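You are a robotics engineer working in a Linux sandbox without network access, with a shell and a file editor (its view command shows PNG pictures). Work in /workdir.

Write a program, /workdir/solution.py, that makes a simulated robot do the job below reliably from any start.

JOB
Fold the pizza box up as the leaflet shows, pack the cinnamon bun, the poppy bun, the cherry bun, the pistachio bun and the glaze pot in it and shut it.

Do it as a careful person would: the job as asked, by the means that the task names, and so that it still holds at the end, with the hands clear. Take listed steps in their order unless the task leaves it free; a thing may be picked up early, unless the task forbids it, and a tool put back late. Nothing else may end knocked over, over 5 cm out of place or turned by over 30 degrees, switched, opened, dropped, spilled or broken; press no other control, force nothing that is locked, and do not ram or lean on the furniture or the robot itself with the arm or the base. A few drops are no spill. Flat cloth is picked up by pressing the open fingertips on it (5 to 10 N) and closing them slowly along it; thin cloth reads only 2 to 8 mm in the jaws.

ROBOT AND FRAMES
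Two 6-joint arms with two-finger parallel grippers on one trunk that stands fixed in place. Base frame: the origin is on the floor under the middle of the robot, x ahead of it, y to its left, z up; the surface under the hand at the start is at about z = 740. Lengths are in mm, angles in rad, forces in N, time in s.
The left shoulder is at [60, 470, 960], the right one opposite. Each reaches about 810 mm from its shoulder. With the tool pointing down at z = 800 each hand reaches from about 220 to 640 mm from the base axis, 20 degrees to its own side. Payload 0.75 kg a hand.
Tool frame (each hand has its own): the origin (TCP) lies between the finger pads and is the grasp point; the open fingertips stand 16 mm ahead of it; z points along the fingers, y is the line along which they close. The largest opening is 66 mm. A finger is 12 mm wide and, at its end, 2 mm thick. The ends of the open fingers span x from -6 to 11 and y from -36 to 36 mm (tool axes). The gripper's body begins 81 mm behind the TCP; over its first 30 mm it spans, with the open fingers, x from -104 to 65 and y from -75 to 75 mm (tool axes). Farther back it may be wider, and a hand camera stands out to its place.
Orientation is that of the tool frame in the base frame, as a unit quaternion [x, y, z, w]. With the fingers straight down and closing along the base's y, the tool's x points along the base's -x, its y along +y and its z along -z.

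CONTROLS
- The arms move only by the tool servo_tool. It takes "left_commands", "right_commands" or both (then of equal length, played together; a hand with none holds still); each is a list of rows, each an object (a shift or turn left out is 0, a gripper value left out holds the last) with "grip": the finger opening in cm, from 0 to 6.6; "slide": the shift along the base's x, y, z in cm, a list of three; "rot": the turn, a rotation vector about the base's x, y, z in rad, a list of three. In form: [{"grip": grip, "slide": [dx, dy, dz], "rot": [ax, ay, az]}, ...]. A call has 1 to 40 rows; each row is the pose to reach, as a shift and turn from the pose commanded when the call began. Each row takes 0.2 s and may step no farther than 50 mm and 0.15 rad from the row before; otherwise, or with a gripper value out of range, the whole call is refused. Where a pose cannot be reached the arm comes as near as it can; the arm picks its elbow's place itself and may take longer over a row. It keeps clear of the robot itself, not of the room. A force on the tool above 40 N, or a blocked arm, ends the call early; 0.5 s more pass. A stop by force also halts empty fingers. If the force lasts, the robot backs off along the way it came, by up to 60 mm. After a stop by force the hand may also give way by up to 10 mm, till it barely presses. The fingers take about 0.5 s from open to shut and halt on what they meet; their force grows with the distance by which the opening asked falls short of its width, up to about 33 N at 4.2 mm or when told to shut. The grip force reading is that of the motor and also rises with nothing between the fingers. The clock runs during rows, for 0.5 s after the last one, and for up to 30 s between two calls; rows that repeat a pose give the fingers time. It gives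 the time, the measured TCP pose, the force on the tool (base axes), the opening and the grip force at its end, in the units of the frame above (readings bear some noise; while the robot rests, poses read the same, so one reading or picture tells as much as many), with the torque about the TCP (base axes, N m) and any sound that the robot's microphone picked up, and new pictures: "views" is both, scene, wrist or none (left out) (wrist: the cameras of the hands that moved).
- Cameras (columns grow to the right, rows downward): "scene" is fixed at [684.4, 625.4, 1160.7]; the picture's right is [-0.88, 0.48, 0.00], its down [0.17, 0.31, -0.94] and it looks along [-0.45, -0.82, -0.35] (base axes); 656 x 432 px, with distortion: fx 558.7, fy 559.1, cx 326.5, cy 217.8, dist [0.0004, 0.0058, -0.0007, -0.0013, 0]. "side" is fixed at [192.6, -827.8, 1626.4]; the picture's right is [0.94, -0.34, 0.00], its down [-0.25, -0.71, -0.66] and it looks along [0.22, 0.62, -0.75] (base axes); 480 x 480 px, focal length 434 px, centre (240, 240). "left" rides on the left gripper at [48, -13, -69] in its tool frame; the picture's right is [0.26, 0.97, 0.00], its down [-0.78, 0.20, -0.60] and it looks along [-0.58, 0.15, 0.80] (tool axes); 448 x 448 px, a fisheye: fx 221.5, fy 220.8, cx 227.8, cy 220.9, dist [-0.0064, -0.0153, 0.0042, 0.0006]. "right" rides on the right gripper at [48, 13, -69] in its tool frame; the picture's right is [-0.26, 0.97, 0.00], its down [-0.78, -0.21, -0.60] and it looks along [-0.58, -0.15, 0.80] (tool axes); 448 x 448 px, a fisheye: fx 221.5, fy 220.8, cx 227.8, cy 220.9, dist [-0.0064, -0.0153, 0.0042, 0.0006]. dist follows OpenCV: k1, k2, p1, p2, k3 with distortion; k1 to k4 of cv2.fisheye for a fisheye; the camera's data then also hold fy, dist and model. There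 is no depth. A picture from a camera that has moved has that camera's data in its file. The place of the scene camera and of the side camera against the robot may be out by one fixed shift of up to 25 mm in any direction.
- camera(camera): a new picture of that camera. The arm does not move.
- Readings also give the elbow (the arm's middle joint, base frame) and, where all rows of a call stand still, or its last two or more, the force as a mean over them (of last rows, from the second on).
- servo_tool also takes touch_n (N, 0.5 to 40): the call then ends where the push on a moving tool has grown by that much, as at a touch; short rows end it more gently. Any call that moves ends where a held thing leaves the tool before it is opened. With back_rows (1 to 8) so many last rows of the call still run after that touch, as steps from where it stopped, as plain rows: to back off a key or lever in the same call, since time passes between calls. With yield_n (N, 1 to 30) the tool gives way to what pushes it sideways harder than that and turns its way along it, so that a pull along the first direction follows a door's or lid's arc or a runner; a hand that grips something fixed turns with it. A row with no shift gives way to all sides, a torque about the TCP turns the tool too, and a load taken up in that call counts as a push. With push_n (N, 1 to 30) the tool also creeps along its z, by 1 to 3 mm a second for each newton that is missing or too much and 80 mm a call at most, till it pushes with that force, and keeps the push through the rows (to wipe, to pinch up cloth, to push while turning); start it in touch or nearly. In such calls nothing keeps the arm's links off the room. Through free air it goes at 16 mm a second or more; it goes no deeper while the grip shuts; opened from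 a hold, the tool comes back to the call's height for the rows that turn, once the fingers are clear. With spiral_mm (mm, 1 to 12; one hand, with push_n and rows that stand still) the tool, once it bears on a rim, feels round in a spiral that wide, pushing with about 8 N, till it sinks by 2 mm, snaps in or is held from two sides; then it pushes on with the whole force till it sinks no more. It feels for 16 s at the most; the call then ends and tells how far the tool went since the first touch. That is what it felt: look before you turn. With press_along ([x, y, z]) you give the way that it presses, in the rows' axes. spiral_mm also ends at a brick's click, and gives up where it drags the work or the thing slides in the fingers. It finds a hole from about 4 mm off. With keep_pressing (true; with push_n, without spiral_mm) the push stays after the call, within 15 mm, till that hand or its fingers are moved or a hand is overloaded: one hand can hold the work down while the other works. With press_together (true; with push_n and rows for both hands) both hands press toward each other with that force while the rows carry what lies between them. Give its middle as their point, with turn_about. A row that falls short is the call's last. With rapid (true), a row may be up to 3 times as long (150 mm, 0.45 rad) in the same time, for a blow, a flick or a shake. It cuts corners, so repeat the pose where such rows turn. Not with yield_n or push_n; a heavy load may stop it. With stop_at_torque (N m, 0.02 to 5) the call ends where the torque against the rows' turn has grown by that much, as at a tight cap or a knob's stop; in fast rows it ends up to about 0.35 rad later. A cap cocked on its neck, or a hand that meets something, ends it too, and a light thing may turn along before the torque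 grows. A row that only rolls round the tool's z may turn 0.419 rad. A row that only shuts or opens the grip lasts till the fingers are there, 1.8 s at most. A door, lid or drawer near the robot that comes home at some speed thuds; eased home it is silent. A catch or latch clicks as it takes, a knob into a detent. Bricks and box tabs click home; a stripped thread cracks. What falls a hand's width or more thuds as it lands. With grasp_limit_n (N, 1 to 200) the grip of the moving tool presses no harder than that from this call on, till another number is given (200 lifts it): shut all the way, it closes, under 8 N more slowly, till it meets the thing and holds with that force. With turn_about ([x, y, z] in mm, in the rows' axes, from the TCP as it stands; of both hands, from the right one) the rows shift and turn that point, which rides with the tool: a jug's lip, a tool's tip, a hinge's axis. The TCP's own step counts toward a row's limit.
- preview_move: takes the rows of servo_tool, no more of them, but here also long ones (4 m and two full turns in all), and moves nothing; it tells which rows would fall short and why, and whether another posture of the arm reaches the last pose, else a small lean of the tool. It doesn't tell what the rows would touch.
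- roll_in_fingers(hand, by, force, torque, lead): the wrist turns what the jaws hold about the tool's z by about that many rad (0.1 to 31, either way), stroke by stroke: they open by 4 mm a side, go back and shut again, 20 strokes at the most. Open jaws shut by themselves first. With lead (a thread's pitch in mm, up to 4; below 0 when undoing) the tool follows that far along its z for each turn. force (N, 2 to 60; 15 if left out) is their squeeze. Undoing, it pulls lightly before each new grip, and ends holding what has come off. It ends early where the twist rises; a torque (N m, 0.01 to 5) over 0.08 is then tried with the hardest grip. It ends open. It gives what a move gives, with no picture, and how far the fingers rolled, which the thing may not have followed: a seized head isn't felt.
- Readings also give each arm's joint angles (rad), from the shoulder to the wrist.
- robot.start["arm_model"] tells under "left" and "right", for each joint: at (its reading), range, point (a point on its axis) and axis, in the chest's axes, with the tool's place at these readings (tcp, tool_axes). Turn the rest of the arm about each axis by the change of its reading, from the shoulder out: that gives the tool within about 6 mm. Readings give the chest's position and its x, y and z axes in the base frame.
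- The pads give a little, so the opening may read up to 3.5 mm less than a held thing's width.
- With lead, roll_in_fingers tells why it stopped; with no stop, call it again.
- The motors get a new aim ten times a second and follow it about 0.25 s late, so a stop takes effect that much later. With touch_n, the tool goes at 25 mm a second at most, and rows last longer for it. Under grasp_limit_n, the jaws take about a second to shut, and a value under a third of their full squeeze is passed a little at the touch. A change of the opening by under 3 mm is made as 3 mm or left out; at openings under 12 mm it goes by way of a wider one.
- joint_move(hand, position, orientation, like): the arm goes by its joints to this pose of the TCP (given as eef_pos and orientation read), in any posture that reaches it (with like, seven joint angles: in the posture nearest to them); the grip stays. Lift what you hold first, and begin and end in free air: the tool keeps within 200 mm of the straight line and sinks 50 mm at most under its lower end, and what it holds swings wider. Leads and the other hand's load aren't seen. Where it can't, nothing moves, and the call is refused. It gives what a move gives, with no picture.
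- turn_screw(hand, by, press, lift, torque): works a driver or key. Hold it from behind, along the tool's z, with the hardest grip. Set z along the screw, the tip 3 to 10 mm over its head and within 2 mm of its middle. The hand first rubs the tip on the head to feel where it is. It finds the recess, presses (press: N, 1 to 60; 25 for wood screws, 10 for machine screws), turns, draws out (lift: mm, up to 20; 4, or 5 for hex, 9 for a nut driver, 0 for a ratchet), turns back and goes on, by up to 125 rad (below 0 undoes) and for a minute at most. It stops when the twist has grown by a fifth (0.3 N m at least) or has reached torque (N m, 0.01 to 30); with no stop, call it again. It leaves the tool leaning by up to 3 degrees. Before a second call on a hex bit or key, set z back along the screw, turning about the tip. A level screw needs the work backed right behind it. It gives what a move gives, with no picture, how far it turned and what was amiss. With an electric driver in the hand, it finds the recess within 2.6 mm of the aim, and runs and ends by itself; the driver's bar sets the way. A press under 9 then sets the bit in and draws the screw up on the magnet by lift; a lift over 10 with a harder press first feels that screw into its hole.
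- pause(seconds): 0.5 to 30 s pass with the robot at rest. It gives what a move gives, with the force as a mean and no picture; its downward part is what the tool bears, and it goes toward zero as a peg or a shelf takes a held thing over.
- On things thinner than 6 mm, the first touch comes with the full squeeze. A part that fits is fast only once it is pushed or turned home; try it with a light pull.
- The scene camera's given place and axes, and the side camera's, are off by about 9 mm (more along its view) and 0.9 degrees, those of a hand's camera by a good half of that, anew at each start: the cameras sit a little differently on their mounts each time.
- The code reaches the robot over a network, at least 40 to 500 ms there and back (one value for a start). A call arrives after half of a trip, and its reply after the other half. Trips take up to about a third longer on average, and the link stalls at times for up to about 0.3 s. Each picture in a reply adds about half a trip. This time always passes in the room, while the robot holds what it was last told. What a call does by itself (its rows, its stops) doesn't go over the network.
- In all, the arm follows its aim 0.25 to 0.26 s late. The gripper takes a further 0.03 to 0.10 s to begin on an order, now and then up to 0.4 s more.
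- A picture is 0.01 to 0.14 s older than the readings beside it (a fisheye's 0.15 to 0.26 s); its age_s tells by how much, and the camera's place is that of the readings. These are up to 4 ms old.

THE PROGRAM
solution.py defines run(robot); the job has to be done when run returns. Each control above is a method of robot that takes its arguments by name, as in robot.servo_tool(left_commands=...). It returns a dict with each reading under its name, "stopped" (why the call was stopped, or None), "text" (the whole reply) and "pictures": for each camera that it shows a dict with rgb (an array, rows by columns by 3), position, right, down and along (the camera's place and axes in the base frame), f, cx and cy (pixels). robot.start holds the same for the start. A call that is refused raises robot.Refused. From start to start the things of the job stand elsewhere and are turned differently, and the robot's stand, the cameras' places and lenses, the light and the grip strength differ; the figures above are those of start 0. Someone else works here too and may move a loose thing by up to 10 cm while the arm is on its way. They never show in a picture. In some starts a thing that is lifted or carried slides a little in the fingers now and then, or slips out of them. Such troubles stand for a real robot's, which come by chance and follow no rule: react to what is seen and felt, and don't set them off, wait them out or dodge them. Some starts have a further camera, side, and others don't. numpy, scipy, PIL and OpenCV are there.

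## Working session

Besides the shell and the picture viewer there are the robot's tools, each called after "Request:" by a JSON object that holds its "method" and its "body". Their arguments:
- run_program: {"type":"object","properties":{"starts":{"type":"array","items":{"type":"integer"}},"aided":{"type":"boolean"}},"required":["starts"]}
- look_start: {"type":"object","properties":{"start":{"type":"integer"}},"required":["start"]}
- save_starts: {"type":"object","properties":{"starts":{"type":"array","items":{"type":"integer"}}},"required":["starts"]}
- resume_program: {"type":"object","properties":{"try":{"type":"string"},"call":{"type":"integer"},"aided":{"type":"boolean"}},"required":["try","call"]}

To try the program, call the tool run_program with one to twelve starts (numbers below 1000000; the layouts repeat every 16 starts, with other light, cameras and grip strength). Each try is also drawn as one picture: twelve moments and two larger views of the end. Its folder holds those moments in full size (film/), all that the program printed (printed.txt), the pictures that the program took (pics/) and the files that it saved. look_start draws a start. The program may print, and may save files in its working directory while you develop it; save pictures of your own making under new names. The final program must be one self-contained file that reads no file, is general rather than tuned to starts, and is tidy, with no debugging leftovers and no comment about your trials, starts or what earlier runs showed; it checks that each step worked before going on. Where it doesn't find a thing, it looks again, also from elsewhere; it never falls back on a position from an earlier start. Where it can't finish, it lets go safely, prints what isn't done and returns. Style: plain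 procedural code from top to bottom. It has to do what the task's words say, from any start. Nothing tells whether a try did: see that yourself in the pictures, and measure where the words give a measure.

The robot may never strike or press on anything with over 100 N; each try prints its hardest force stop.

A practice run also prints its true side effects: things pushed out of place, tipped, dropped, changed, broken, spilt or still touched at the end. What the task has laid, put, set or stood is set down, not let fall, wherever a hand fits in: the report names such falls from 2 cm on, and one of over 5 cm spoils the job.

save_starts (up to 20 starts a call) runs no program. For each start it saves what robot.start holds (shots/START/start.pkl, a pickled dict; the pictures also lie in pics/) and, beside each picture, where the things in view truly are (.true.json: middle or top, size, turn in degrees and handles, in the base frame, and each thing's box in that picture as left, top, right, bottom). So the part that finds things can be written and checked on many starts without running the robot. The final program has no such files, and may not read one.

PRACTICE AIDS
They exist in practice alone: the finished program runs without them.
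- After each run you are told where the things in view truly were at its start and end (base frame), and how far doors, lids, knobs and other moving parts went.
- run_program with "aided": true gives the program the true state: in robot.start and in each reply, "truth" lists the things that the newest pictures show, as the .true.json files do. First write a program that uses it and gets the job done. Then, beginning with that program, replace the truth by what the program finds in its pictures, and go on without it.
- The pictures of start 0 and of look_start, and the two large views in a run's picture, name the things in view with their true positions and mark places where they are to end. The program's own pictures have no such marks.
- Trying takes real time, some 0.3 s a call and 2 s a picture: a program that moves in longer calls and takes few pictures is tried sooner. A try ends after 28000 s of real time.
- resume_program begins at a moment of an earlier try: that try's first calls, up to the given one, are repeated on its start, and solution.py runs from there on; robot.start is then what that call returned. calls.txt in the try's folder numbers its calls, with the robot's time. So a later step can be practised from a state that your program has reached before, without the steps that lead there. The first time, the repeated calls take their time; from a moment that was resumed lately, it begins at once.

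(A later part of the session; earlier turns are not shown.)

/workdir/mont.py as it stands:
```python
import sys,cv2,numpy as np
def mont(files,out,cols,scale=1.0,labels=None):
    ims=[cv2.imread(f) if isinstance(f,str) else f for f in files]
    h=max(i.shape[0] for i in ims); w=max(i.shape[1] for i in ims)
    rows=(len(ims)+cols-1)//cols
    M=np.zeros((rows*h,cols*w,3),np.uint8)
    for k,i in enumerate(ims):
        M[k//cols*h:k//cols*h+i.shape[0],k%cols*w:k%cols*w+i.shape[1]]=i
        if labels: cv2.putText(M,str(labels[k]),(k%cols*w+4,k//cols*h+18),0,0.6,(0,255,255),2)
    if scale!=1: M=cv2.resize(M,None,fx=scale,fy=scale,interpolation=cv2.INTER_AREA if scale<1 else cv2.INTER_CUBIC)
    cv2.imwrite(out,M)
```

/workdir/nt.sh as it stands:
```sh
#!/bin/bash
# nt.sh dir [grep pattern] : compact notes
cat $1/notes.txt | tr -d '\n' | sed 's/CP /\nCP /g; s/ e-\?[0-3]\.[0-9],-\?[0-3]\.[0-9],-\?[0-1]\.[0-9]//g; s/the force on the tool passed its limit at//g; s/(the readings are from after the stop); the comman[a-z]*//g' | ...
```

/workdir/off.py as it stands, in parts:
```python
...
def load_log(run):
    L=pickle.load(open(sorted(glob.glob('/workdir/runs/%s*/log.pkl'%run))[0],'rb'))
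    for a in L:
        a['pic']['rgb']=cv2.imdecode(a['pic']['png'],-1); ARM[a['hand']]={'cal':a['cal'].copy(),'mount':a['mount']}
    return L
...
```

Request:
{"method": "resume_program", "body": {"try": "067_start18", "call": 465, "aided": true}}

```text
start 18: the program ran to its end; ended at 1052 s after 42 calls; force stops 0; side effects: none; picture: runs/069_start18/film.png
truly, at the start (base frame, mm): pizza box middle [433.0, -201.0, 741.0], turned 170.0 degrees; cinnamon bun middle [394.0, 164.0, 762.0]; pizza box inside top [433.0, -203.0, 743.0], turned 170.0 degrees; poppy bun middle [398.0, 254.0, 762.0]; cherry bun middle [484.0, 160.0, 762.0]; pistachio bun middle [488.0, 249.0, 762.0]; glaze pot middle [574.0, 156.0, 764.0], turned -93.0 degrees; pizza box right front ear middle [338.0, -60.0, 741.0], turned to -0.0 degrees (shut 90.0, open 0.0); pizza box right side middle [317.0, -181.0, 741.0], turned to 0.0 degrees (shut 90.0, open 0.0); dark serving board middle [486.0, 205.0, 745.0], turned -93.0 degrees; pizza box front wall middle [454.0, -80.0, 741.0], turned to -0.0 degrees (shut 90.0, open 0.0); pizza box wall top middle [460.0, -50.0, 741.0], turned to -0.0 degrees (shut 90.0, open 0.0); pizza box inner wall middle [465.0, -21.0, 741.0], turned to -0.0 degrees (shut 90.0, open 0.0); pizza box right back ear middle [296.0, -302.0, 741.0], turned to 0.0 degrees (shut 90.0, open 0.0); pizza box back wall middle [412.0, -323.0, 741.0], turned to -0.0 degrees (shut 90.0, open 0.0); pizza box left front ear middle [571.0, -101.0, 741.0], turned to -0.0 degrees (shut 90.0, open 0.0)
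truly, at the end (base frame, mm): pizza box middle [375.0, -141.0, 741.0], turned -180.0 degrees; cinnamon bun middle [394.0, 164.0, 762.0]; pizza box inside top [375.0, -143.0, 743.0], turned -180.0 degrees; poppy bun middle [398.0, 254.0, 762.0]; cherry bun middle [484.0, 160.0, 762.0]; pistachio bun middle [488.0, 249.0, 762.0]; glaze pot middle [574.0, 156.0, 764.0], turned -93.0 degrees; pizza box wall top middle [375.0, -47.0, 795.0], turned to 81.3 degrees (shut 90.0, open 0.0); pizza box left side middle [467.0, -141.0, 768.0], turned to 88.8 degrees (shut 90.0, open 0.0); pizza box right side middle [283.0, -141.0, 768.0], turned to 88.8 degrees (shut 90.0, open 0.0); pizza box inner wall middle [375.0, -51.0, 769.0], turned to 97.8 degrees (shut 90.0, open 0.0); pizza box left back ear middle [438.0, -237.0, 769.0], turned to 83.4 degrees (shut 90.0, open 0.0); pizza box right back ear middle [312.0, -238.0, 769.0], turned to 83.4 degrees (shut 90.0, open 0.0); pizza box front wall middle [375.0, -44.0, 768.0], turned to 89.5 degrees (shut 90.0, open 0.0); pizza box left front ear middle [437.0, -47.0, 769.0], turned to 89.6 degrees (shut 90.0, open 0.0); pizza box right front ear middle [312.0, -48.0, 769.0], turned to 89.6 degrees (shut 90.0, open 0.0)
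truly, parts that move: pizza box right front ear turns from 90 (shut) to 0 (open) degrees: -0 at the start, -0 to 100.2 on the way, 89.6 at the end; pizza box right side turns from 90 (shut) to 0 (open) degrees: 0 at the start, 0 to 90 on the way, 88.8 at the end; pizza box front wall turns from 90 (shut) to 0 (open) degrees: -0 at the start, -0 to 91.4 on the way, 89.5 at the end; pizza box wall top turns from 90 (shut) to 0 (open) degrees: -0 at the start, -0 to 96.3 on the way, 81.3 at the end; pizza box inner wall turns from 90 (shut) to 0 (open) degrees: -0 at the start, -3.4 to 110.3 on the way, 97.8 at the end; pizza box right back ear turns from 90 (shut) to 0 (open) degrees: 0 at the start, 0 to 83.5 on the way, 83.4 at the end; pizza box back wall turns from 90 (shut) to 0 (open) degrees: -0 at the start, -0.1 to 0.1 on the way, 0 at the end; pizza box left front ear turns from 90 (shut) to 0 (open) degrees: -0 at the start, -0 to 89.8 on the way, 89.6 at the end
```

```bash
cd /workdir; ./nt.sh runs/069*
```

```text
w1.9-0/55/-0 67/36/-3 36/52/0 F-248/52/0 F667/52/0 F688/52/0 F-688/51/0 F587/61/1 F691/59/3 F791/60/14 F991/58/32 F1491/52/53 F-189/96/57 F-189/96/64 w18.2 g1889/84/82 w16.0 g2089/78/92 w12.2 g1690/71/104 w8.7 g1190/70/110 S w9.1 z6.6 F14 90/81/99 ['click, click'] [] True
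```

```bash
cd /workdir
cat > tmp/t9.py <<'E'
exec(open('/workdir/off.py').read())
ims=[]
for run in ('065_start16','065_start17','065_start38'):
    L=load_log(run); B=[a for a in L if a['tag'] in ('board','thing')]
    ims.append(np.hstack([a['pic']['rgb'][:,:,::-1] for a in (B[0],B[1],B[2],B[-1])]))
cv2.imwrite('tmp/a.png',np.vstack(ims))
E
python3 tmp/t9.py
```

```text
(no output)
```

View /workdir/tmp/a.png

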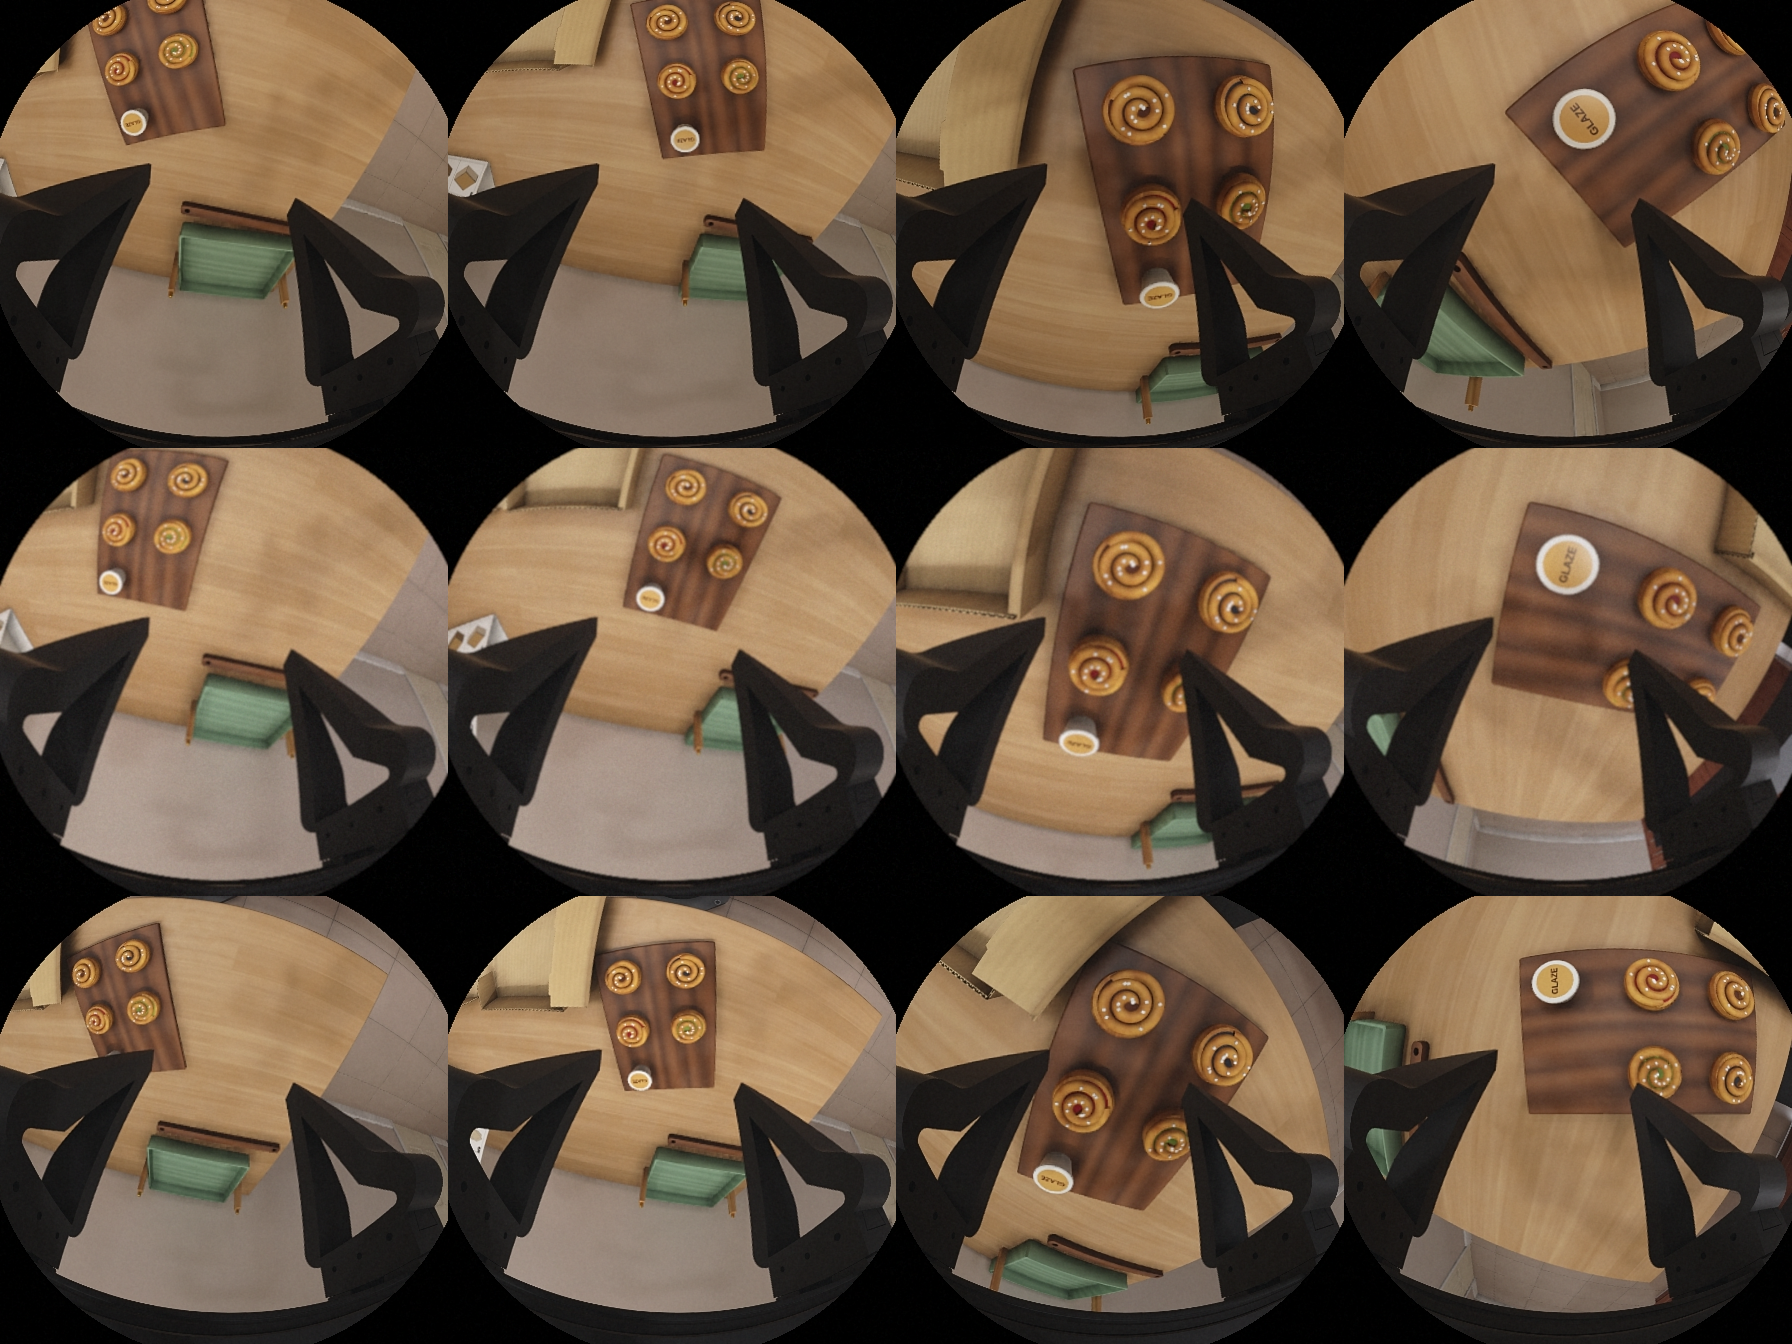

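```bash
cd /workdir; ls; wc -l core.py see.py look.py fold.py pack.py dbg.py tmp/full.py
```

```text
cal1.py
cal1_lib.py
cal2.py
cam.py
core.py
dbg.py
fit0.py
fold.py
keep
kin.py
lib0.py
look.py
mk.sh
mont.py
nt.sh
off.py
pack.py
pics
plot.py
pm.py
pr.sh
res.py
runs
see.py
shots
solution.py
start0
tmp
  294 core.py
  216 see.py
  165 look.py
  371 fold.py
  171 pack.py
   93 dbg.py
   34 tmp/full.py
 1344 total
```

```bash
cd /workdir; cat core.py
```

```text
import re
import numpy as np
import cv2
from scipy.ndimage import map_coordinates, gaussian_filter1d
from scipy.optimize import least_squares
from scipy.spatial.transform import Rotation

TABLE = 740.0
UP = np.array([0.0, 0.0, 1.0])
TIP = 16.0
JOINT_LO = np.array([-3.054, -1.815, 0.035, -3.054, -1.832, -3.054])
JOINT_HI = np.array([3.054, 1.221, 3.106, 3.054, 2.199, 3.054])
JOINT_STIFFNESS = np.array([150.0, 260.0, 430.0, 62.0, 100.0, 14.0])
GEAR_LOSS = np.array([0.0, 0.35, 0.35, 0.0, 0.0, 0.0])
ARM = {}
NOW = {}


class Stuck(Exception):
    """The job can't be carried on."""


def unit(v):
    v = np.asarray(v, float)
    return v / np.linalg.norm(v)


def rot_x(a):
    return np.array([[1, 0, 0], [0, np.cos(a), -np.sin(a)], [0, np.sin(a), np.cos(a)]])


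def rot_y(a):
    return np.array([[np.cos(a), 0, np.sin(a)], [0, 1, 0], [-np.sin(a), 0, np.cos(a)]])


def rot_z(a):
    return np.array([[np.cos(a), -np.sin(a), 0], [np.sin(a), np.cos(a), 0], [0, 0, 1]])


def turn(rotvec):
    return Rotation.from_rotvec(rotvec).as_matrix()


def turn_between(R0, R1):
    return Rotation.from_matrix(R1 @ R0.T).as_rotvec()


def tool_axes(along, closing):
    z = unit(along)
    y = unit(np.asarray(closing, float) - z * (z @ closing))
    return np.column_stack([np.cross(y, z), y, z])


def forward(hand, q, jacobian=False):
    """Fingertip pose of an ideal arm at the joint angles q."""
    s = -1 if hand == "left" else 1
    shoulder = np.array([60.0, -470.0 * s, 960.0])
    R1 = rot_z(s * q[0])
    R2 = R1 @ rot_y(q[1])
    elbow = shoulder + R2 @ [59.7, 0, 300]
    R3 = R2 @ rot_y(q[2])
    wrist = elbow + 300 * R3[:, 2]
    R4 = R3 @ rot_z(s * q[3])
    R = R4 @ rot_y(q[4]) @ rot_z(s * q[5])
    tip = wrist + (199.7 + TIP) * R[:, 2]
    if not jacobian:
        return tip, R
    axes = np.array([s * UP, R1[:, 1], R1[:, 1], s * R3[:, 2], R4[:, 1], s * R[:, 2]])
    return np.cross(axes, tip - np.array([shoulder, shoulder, elbow, wrist, wrist, wrist])).T


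def inverse(hand, tip, R):
    """Joint angles of an ideal arm for a fingertip pose, or None beyond its reach."""
    s = -1 if hand == "left" else 1
    w = tip - (199.7 + TIP) * R[:, 2] - [60.0, -470.0 * s, 960.0]
    upper, fore, kink = np.hypot(59.7, 300), 300.0, np.arctan2(59.7, 300)
    c = (w @ w - upper ** 2 - fore ** 2) / (2 * upper * fore)
    if abs(c) > 1:
        return None
    bend, heading = np.arccos(c), np.arctan2(w[1], w[0])
    q2 = np.arctan2(np.hypot(w[0], w[1]), w[2]) - np.arctan2(fore * np.sin(bend), upper + fore * c) - kink
    M = (rot_z(heading) @ rot_y(q2 + bend + kink)).T @ R
    return np.array([s * heading, q2, bend + kink, s * np.arctan2(M[1, 2], M[0, 2]),
                     np.arccos(np.clip(M[2, 2], -1, 1)), s * np.arctan2(M[2, 1], -M[2, 0])])


def true_pose(hand, q=None, cal=None):
    """Calibrated fingertip pose. cal: joint offsets (6), shift of the arm (3), camera shift (3) and turn (3)."""
    cal = ARM[hand]["cal"] if cal is None else cal
    tip, R = forward(hand, (ARM[hand]["q"] if q is None else q) + cal[:6])
    return tip + cal[6:9], R


def joints_for(hand, tip, R):
    cal = ARM[hand]["cal"]
    q = inverse(hand, np.asarray(tip, float) - cal[6:9], R)
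    return None if q is None else q - cal[:6]


def reachable(hand, tip, R, margin=0.05):
    q = joints_for(hand, tip, R)
    return q is not None and q[4] > 0.2 and bool(((q > JOINT_LO + margin) & (q < JOINT_HI - margin)).all())


def joint_lag(hand, q, side):
    """Reading minus command that friction leaves; side is +1 for a joint that was rising, -1 for a falling one."""
    radius, lever = 306 * np.sin(q[1] + 0.196) + 300 * np.sin(q[1] + q[2]), -forward(hand, q, True)[2]
    rising = np.array([-2.7, 0.0254 * radius - 7.1, -2.7, 0.04 * lever[3] - 2.7, -3.5, -4.3])
    falling = np.array([2.7, 0.087 * radius + 3.9, 0.029 * lever[2] + 4.9, 0.05 * lever[3] + 1, 4.0, 2.2])
    return (rising * (1 + side) + falling * (1 - side)) / 2000


def take(reply):
    NOW["reply"] = reply
    NOW["clicks"] += sum(line.count("click") for line in reply["text"].split("\n") if line.startswith("heard"))
    for hand, arm in ARM.items():
        arm["q"] = np.array(reply[hand + "_joint angles"], float)[[0, 1, 3, 4, 5, 6]]
        arm["width"] = reply[hand + "_grip_width"]
    return reply


def in_rows(poses):
    """Puts poses in between wherever a step from one to the next is too long for a row."""
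    rows = {hand: [] for hand in poses}
    for i in range(len(next(iter(poses.values())))):
        ends = {hand: (poses[hand][i - 1] if i else ARM[hand]["sent"], poses[hand][i]) for hand in poses}
        parts = 1 + int(max(max(np.linalg.norm(b[0] - a[0]) / 48, np.linalg.norm(turn_between(a[1], b[1])) / 0.145) for a, b in ends.values()))
        for hand, (a, b) in ends.items():
            rows[hand] += [(a[0] + (b[0] - a[0]) * u, turn(turn_between(a[1], b[1]) * u) @ a[1], b[2]) for u in np.arange(1, parts + 1) / parts]
    return rows


def send(commands, carrying=False, **options):
    """Plays equally long lists of (joint command, opening) for one or both hands and tells whether they ran to the end.
    Card that yields in the jaws reads as a lost hold, which counts only while something is carried."""
    rows = {hand: [forward(hand, q) + (grip,) for q, grip in steps] for hand, steps in commands.items()}
    rows = {hand: [(tip - TIP * R[:, 2], R, grip) for tip, R, grip in poses] for hand, poses in rows.items()}
    while all(rows.values()):
        rows, call, done = in_rows(rows), dict(options), 40
        for hand, poses in rows.items():
            p0, R0 = ARM[hand]["sent"]
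            call[hand + "_commands"] = [{"slide": ((p - p0) / 10).tolist(), "rot": turn_between(R0, R).tolist(), "grip": grip / 10}
                                        for p, R, grip in poses[:40]]
            ARM[hand]["sent"] = poses[:40][-1][:2]
        reply = take(NOW["robot"].servo_tool(**call))
        short = [hand for hand in ARM if reply["stopped"] or hand + " hand out of reach" in reply["text"]]
        for hand in short:
            ARM[hand]["sent"] = np.array(reply[hand + "_eef_pos"], float), Rotation.from_quat(reply[hand + "_orientation"]).as_matrix()
            ARM[hand]["unsure"] = True
        yielded = re.search(r"stopped in row (\d+).*held thing left", reply["text"])
        if yielded and not carrying:
            note("~")
            done = min(int(yielded.group(1)), len(next(iter(rows.values()))) - 1)
        elif short:
            note("SHORT %s" % [l[:130] for l in reply["text"].split("\n") if "out of reach" in l or "stopped" in l])
            for hand in short:
                ARM[hand]["aim"], ARM[hand]["trim"] = true_pose(hand), np.zeros(6)
            return False
        rows = {hand: poses[done:] for hand, poses in rows.items()}
    return True


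def step(tip, R, grip=None, force=None):
    return np.asarray(tip, float), R, grip, force


def follow(paths, **options):
    """Moves the hands along lists of steps, one a row, making up for joint friction and adding the forces asked.
    The fingers answer sooner than the arm, so they get their orders a row later."""
    count = max(len(path) + (path[-1][2] not in (None, path[-2][2] if len(path) > 1 else ARM[hand]["grip"])) for hand, path in paths.items())
    commands = {}
    for hand, path in paths.items():
        arm = ARM[hand]
        before = joints_for(hand, *arm["aim"])
        before = arm["q"] if before is None else before
        commands[hand] = []
        for tip, R, grip, force in path + path[-1:] * (count - len(path)):
            q = joints_for(hand, tip, R)
            if q is None:
                raise Stuck("a place is out of the %s hand's reach" % hand)
            arm["side"] = np.clip(arm["side"] + (q - before) / 0.0015, -1, 1)
            arm["trim"] = arm["trim"] * np.exp(-np.abs(q - before) / 0.03)
            command = q - joint_lag(hand, q, arm["side"]) + arm["trim"]
            if force is not None:
                command = command + forward(hand, q, True).T @ force / 1000 / JOINT_STIFFNESS * (1 - GEAR_LOSS * arm["side"])
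            commands[hand].append((command, arm["grip"]))
            arm["grip"] = arm["grip"] if grip is None else float(np.clip(grip, 0, 66))
            before = q
        arm["aim"] = path[-1][:2]
    return send(commands, **options)


def line(start, end, speed=120, grip=None, force=None):
    """Steps from one pose to another at about that many mm a second."""
    (p0, R0), (p1, R1) = start[:2], end[:2]
    p1, spin = np.asarray(p1, float), turn_between(R0, R1)
    count = int(np.ceil(max(np.linalg.norm(p1 - p0) / (0.2 * speed), np.linalg.norm(spin) / min(0.125, speed / 600), 0.5)))
    return [step(p0 + (p1 - p0) * u, turn(spin * u) @ R0, grip, force) for u in np.arange(1, count + 1) / count]


def move(hand, tip, R=None, speed=120, grip=None, force=None, hold=0, **options):
    aim = ARM[hand]["aim"]
    path = line(aim, (tip, aim[1] if R is None else R), speed, grip, force)
    return follow({hand: path + path[-1:] * hold}, **options)


def wait(seconds):
    return take(NOW["robot"].pause(seconds=seconds))


def settle(hand, tolerance=1.2, tries=3):
    """In free air, trims the joint commands till the fingertips are at their aim."""
    arm = ARM[hand]
    for _ in range(tries):
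        if np.linalg.norm(true_pose(hand)[0] - arm["aim"][0]) < tolerance:
            break
        miss = joints_for(hand, *arm["aim"]) - arm["q"]
        off = np.abs(miss) > 0.0012
        onward = off & (miss * arm["side"] > 0)
        arm["trim"] = np.where(onward, arm["trim"] + np.clip(miss, -0.02, 0.02), np.where(off, 0, arm["trim"]))
        arm["side"] = np.where(off, np.sign(miss), arm["side"])
        follow({hand: [step(*arm["aim"])] * 2})
    return np.linalg.norm(true_pose(hand)[0] - arm["aim"][0])


def jump(hand, tip, R):
    """Goes by the joints to a pose in free air; the commanded pose is known exactly afterwards."""
    arm = ARM[hand]
    q = joints_for(hand, tip, R)
    arm["side"], arm["trim"] = np.sign(q - arm["q"]), np.zeros(6)
    command = q - joint_lag(hand, q, arm["side"])
    p, Rc = forward(hand, command)
    p = p - TIP * Rc[:, 2]
    try:
        take(NOW["robot"].joint_move(hand=hand, position=p.tolist(), orientation=Rotation.from_matrix(Rc).as_quat().tolist(),
                                     like=np.insert(command, 2, 0).tolist()))
    except NOW["robot"].Refused:
        note("REFUSED")
        return
    arm["sent"], arm["aim"], arm["unsure"] = (p, Rc), (np.asarray(tip, float), R), False


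def begin(robot):
    NOW.update(robot=robot, clicks=0)
    for hand in ("left", "right"):
        ARM[hand] = {"cal": np.zeros(15), "side": np.zeros(6), "trim": np.zeros(6), "grip": 66.0, "unsure": True}
    take(robot.start)
    for hand, arm in ARM.items():
        arm["aim"] = true_pose(hand)
        arm["sent"] = (arm["aim"][0] - TIP * arm["aim"][1][:, 2], arm["aim"][1])
        picture, R = robot.start["pictures"][hand], Rotation.from_quat(robot.start[hand + "_orientation"]).as_matrix()
        axes = Rotation.from_matrix(np.column_stack([picture[key] for key in ("right", "down", "along")])).as_matrix()
        arm["mount"] = R.T @ axes, R.T @ np.subtract(picture["position"], robot.start[hand + "_eef_pos"]) - TIP * UP


HAND_POINTS = np.array([[x, y, z] for x in (-20, 20) for y in (-77, 77) for z in (-89, -118)]
                       + [[64, y, z] for y in (-30, 30) for z in (-84, -110)]
                       + [[-106, y, z] for y in (-25, 25) for z in (-110, -153)]
                       + [[x, y, -215] for x in (-45, 45) for y in (-45, 45)], float)


def leeway(hand, path):
    """How well a path can be followed: the least distance from a joint's end in rad, below zero if it can't."""
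    least, before = 1.0, None
    for tip, R in (s[:2] for s in path):
        q = joints_for(hand, tip, R)
        if q is None or (before is not None and np.abs(q - before).max() > 2.0):
            return -1.0
        points = tip + HAND_POINTS @ R.T
        bench = np.maximum(points[:, 0] - 180, points[:, 2] - 845).min()
        base = np.hypot(points[:, 0] - 60, np.abs(points[:, 1]) - 470).min() - 120
        least = min(least, (q - JOINT_LO).min() - 0.06, (JOINT_HI - q).min() - 0.06, q[4] - 0.25, (q[2] - 0.35) / 2, bench / 100, base / 100)
        before = q
    return least


def travel(hand, tip, R, grip=None, height=TABLE + 130):
    """Up, across at a safe height and down to a pose in free air. On the way across all joints turn evenly."""
    (here, R_here), there = ARM[hand]["aim"][:2], np.asarray(tip, float)
    up, over = np.r_[here[:2], max(height, here[2])], np.r_[there[:2], max(height, there[2])]
    first, last = (next(q for q in (joints_for(hand, high + (low - high) * u, axes) for u in (0, 0.3, 0.6, 1)) if q is not None)
                   for high, low, axes in ((up, here, R_here), (over, there, R)))
    (up, _), (over, _) = true_pose(hand, first), true_pose(hand, last)
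    count = int(max(np.linalg.norm(over - up) / 40, np.abs(last - first).max() / 0.13)) + 1
    across = []
    for u in np.arange(1, count + 1) / count:
        point, axes = true_pose(hand, first + (last - first) * u)
        raised = np.r_[point[:2], max(point[2], up[2] + (over[2] - up[2]) * u)]
        across.append(step(point if joints_for(hand, raised, axes) is None else raised, axes, grip))
    rise = line((here, R_here), (up, R_here), 150)
    if ARM[hand]["unsure"] and follow({hand: rise}):
        jump(hand, up, R_here)
        rise = []
    return follow({hand: rise + across + line((over, R), (there, R), 150, grip)})
```

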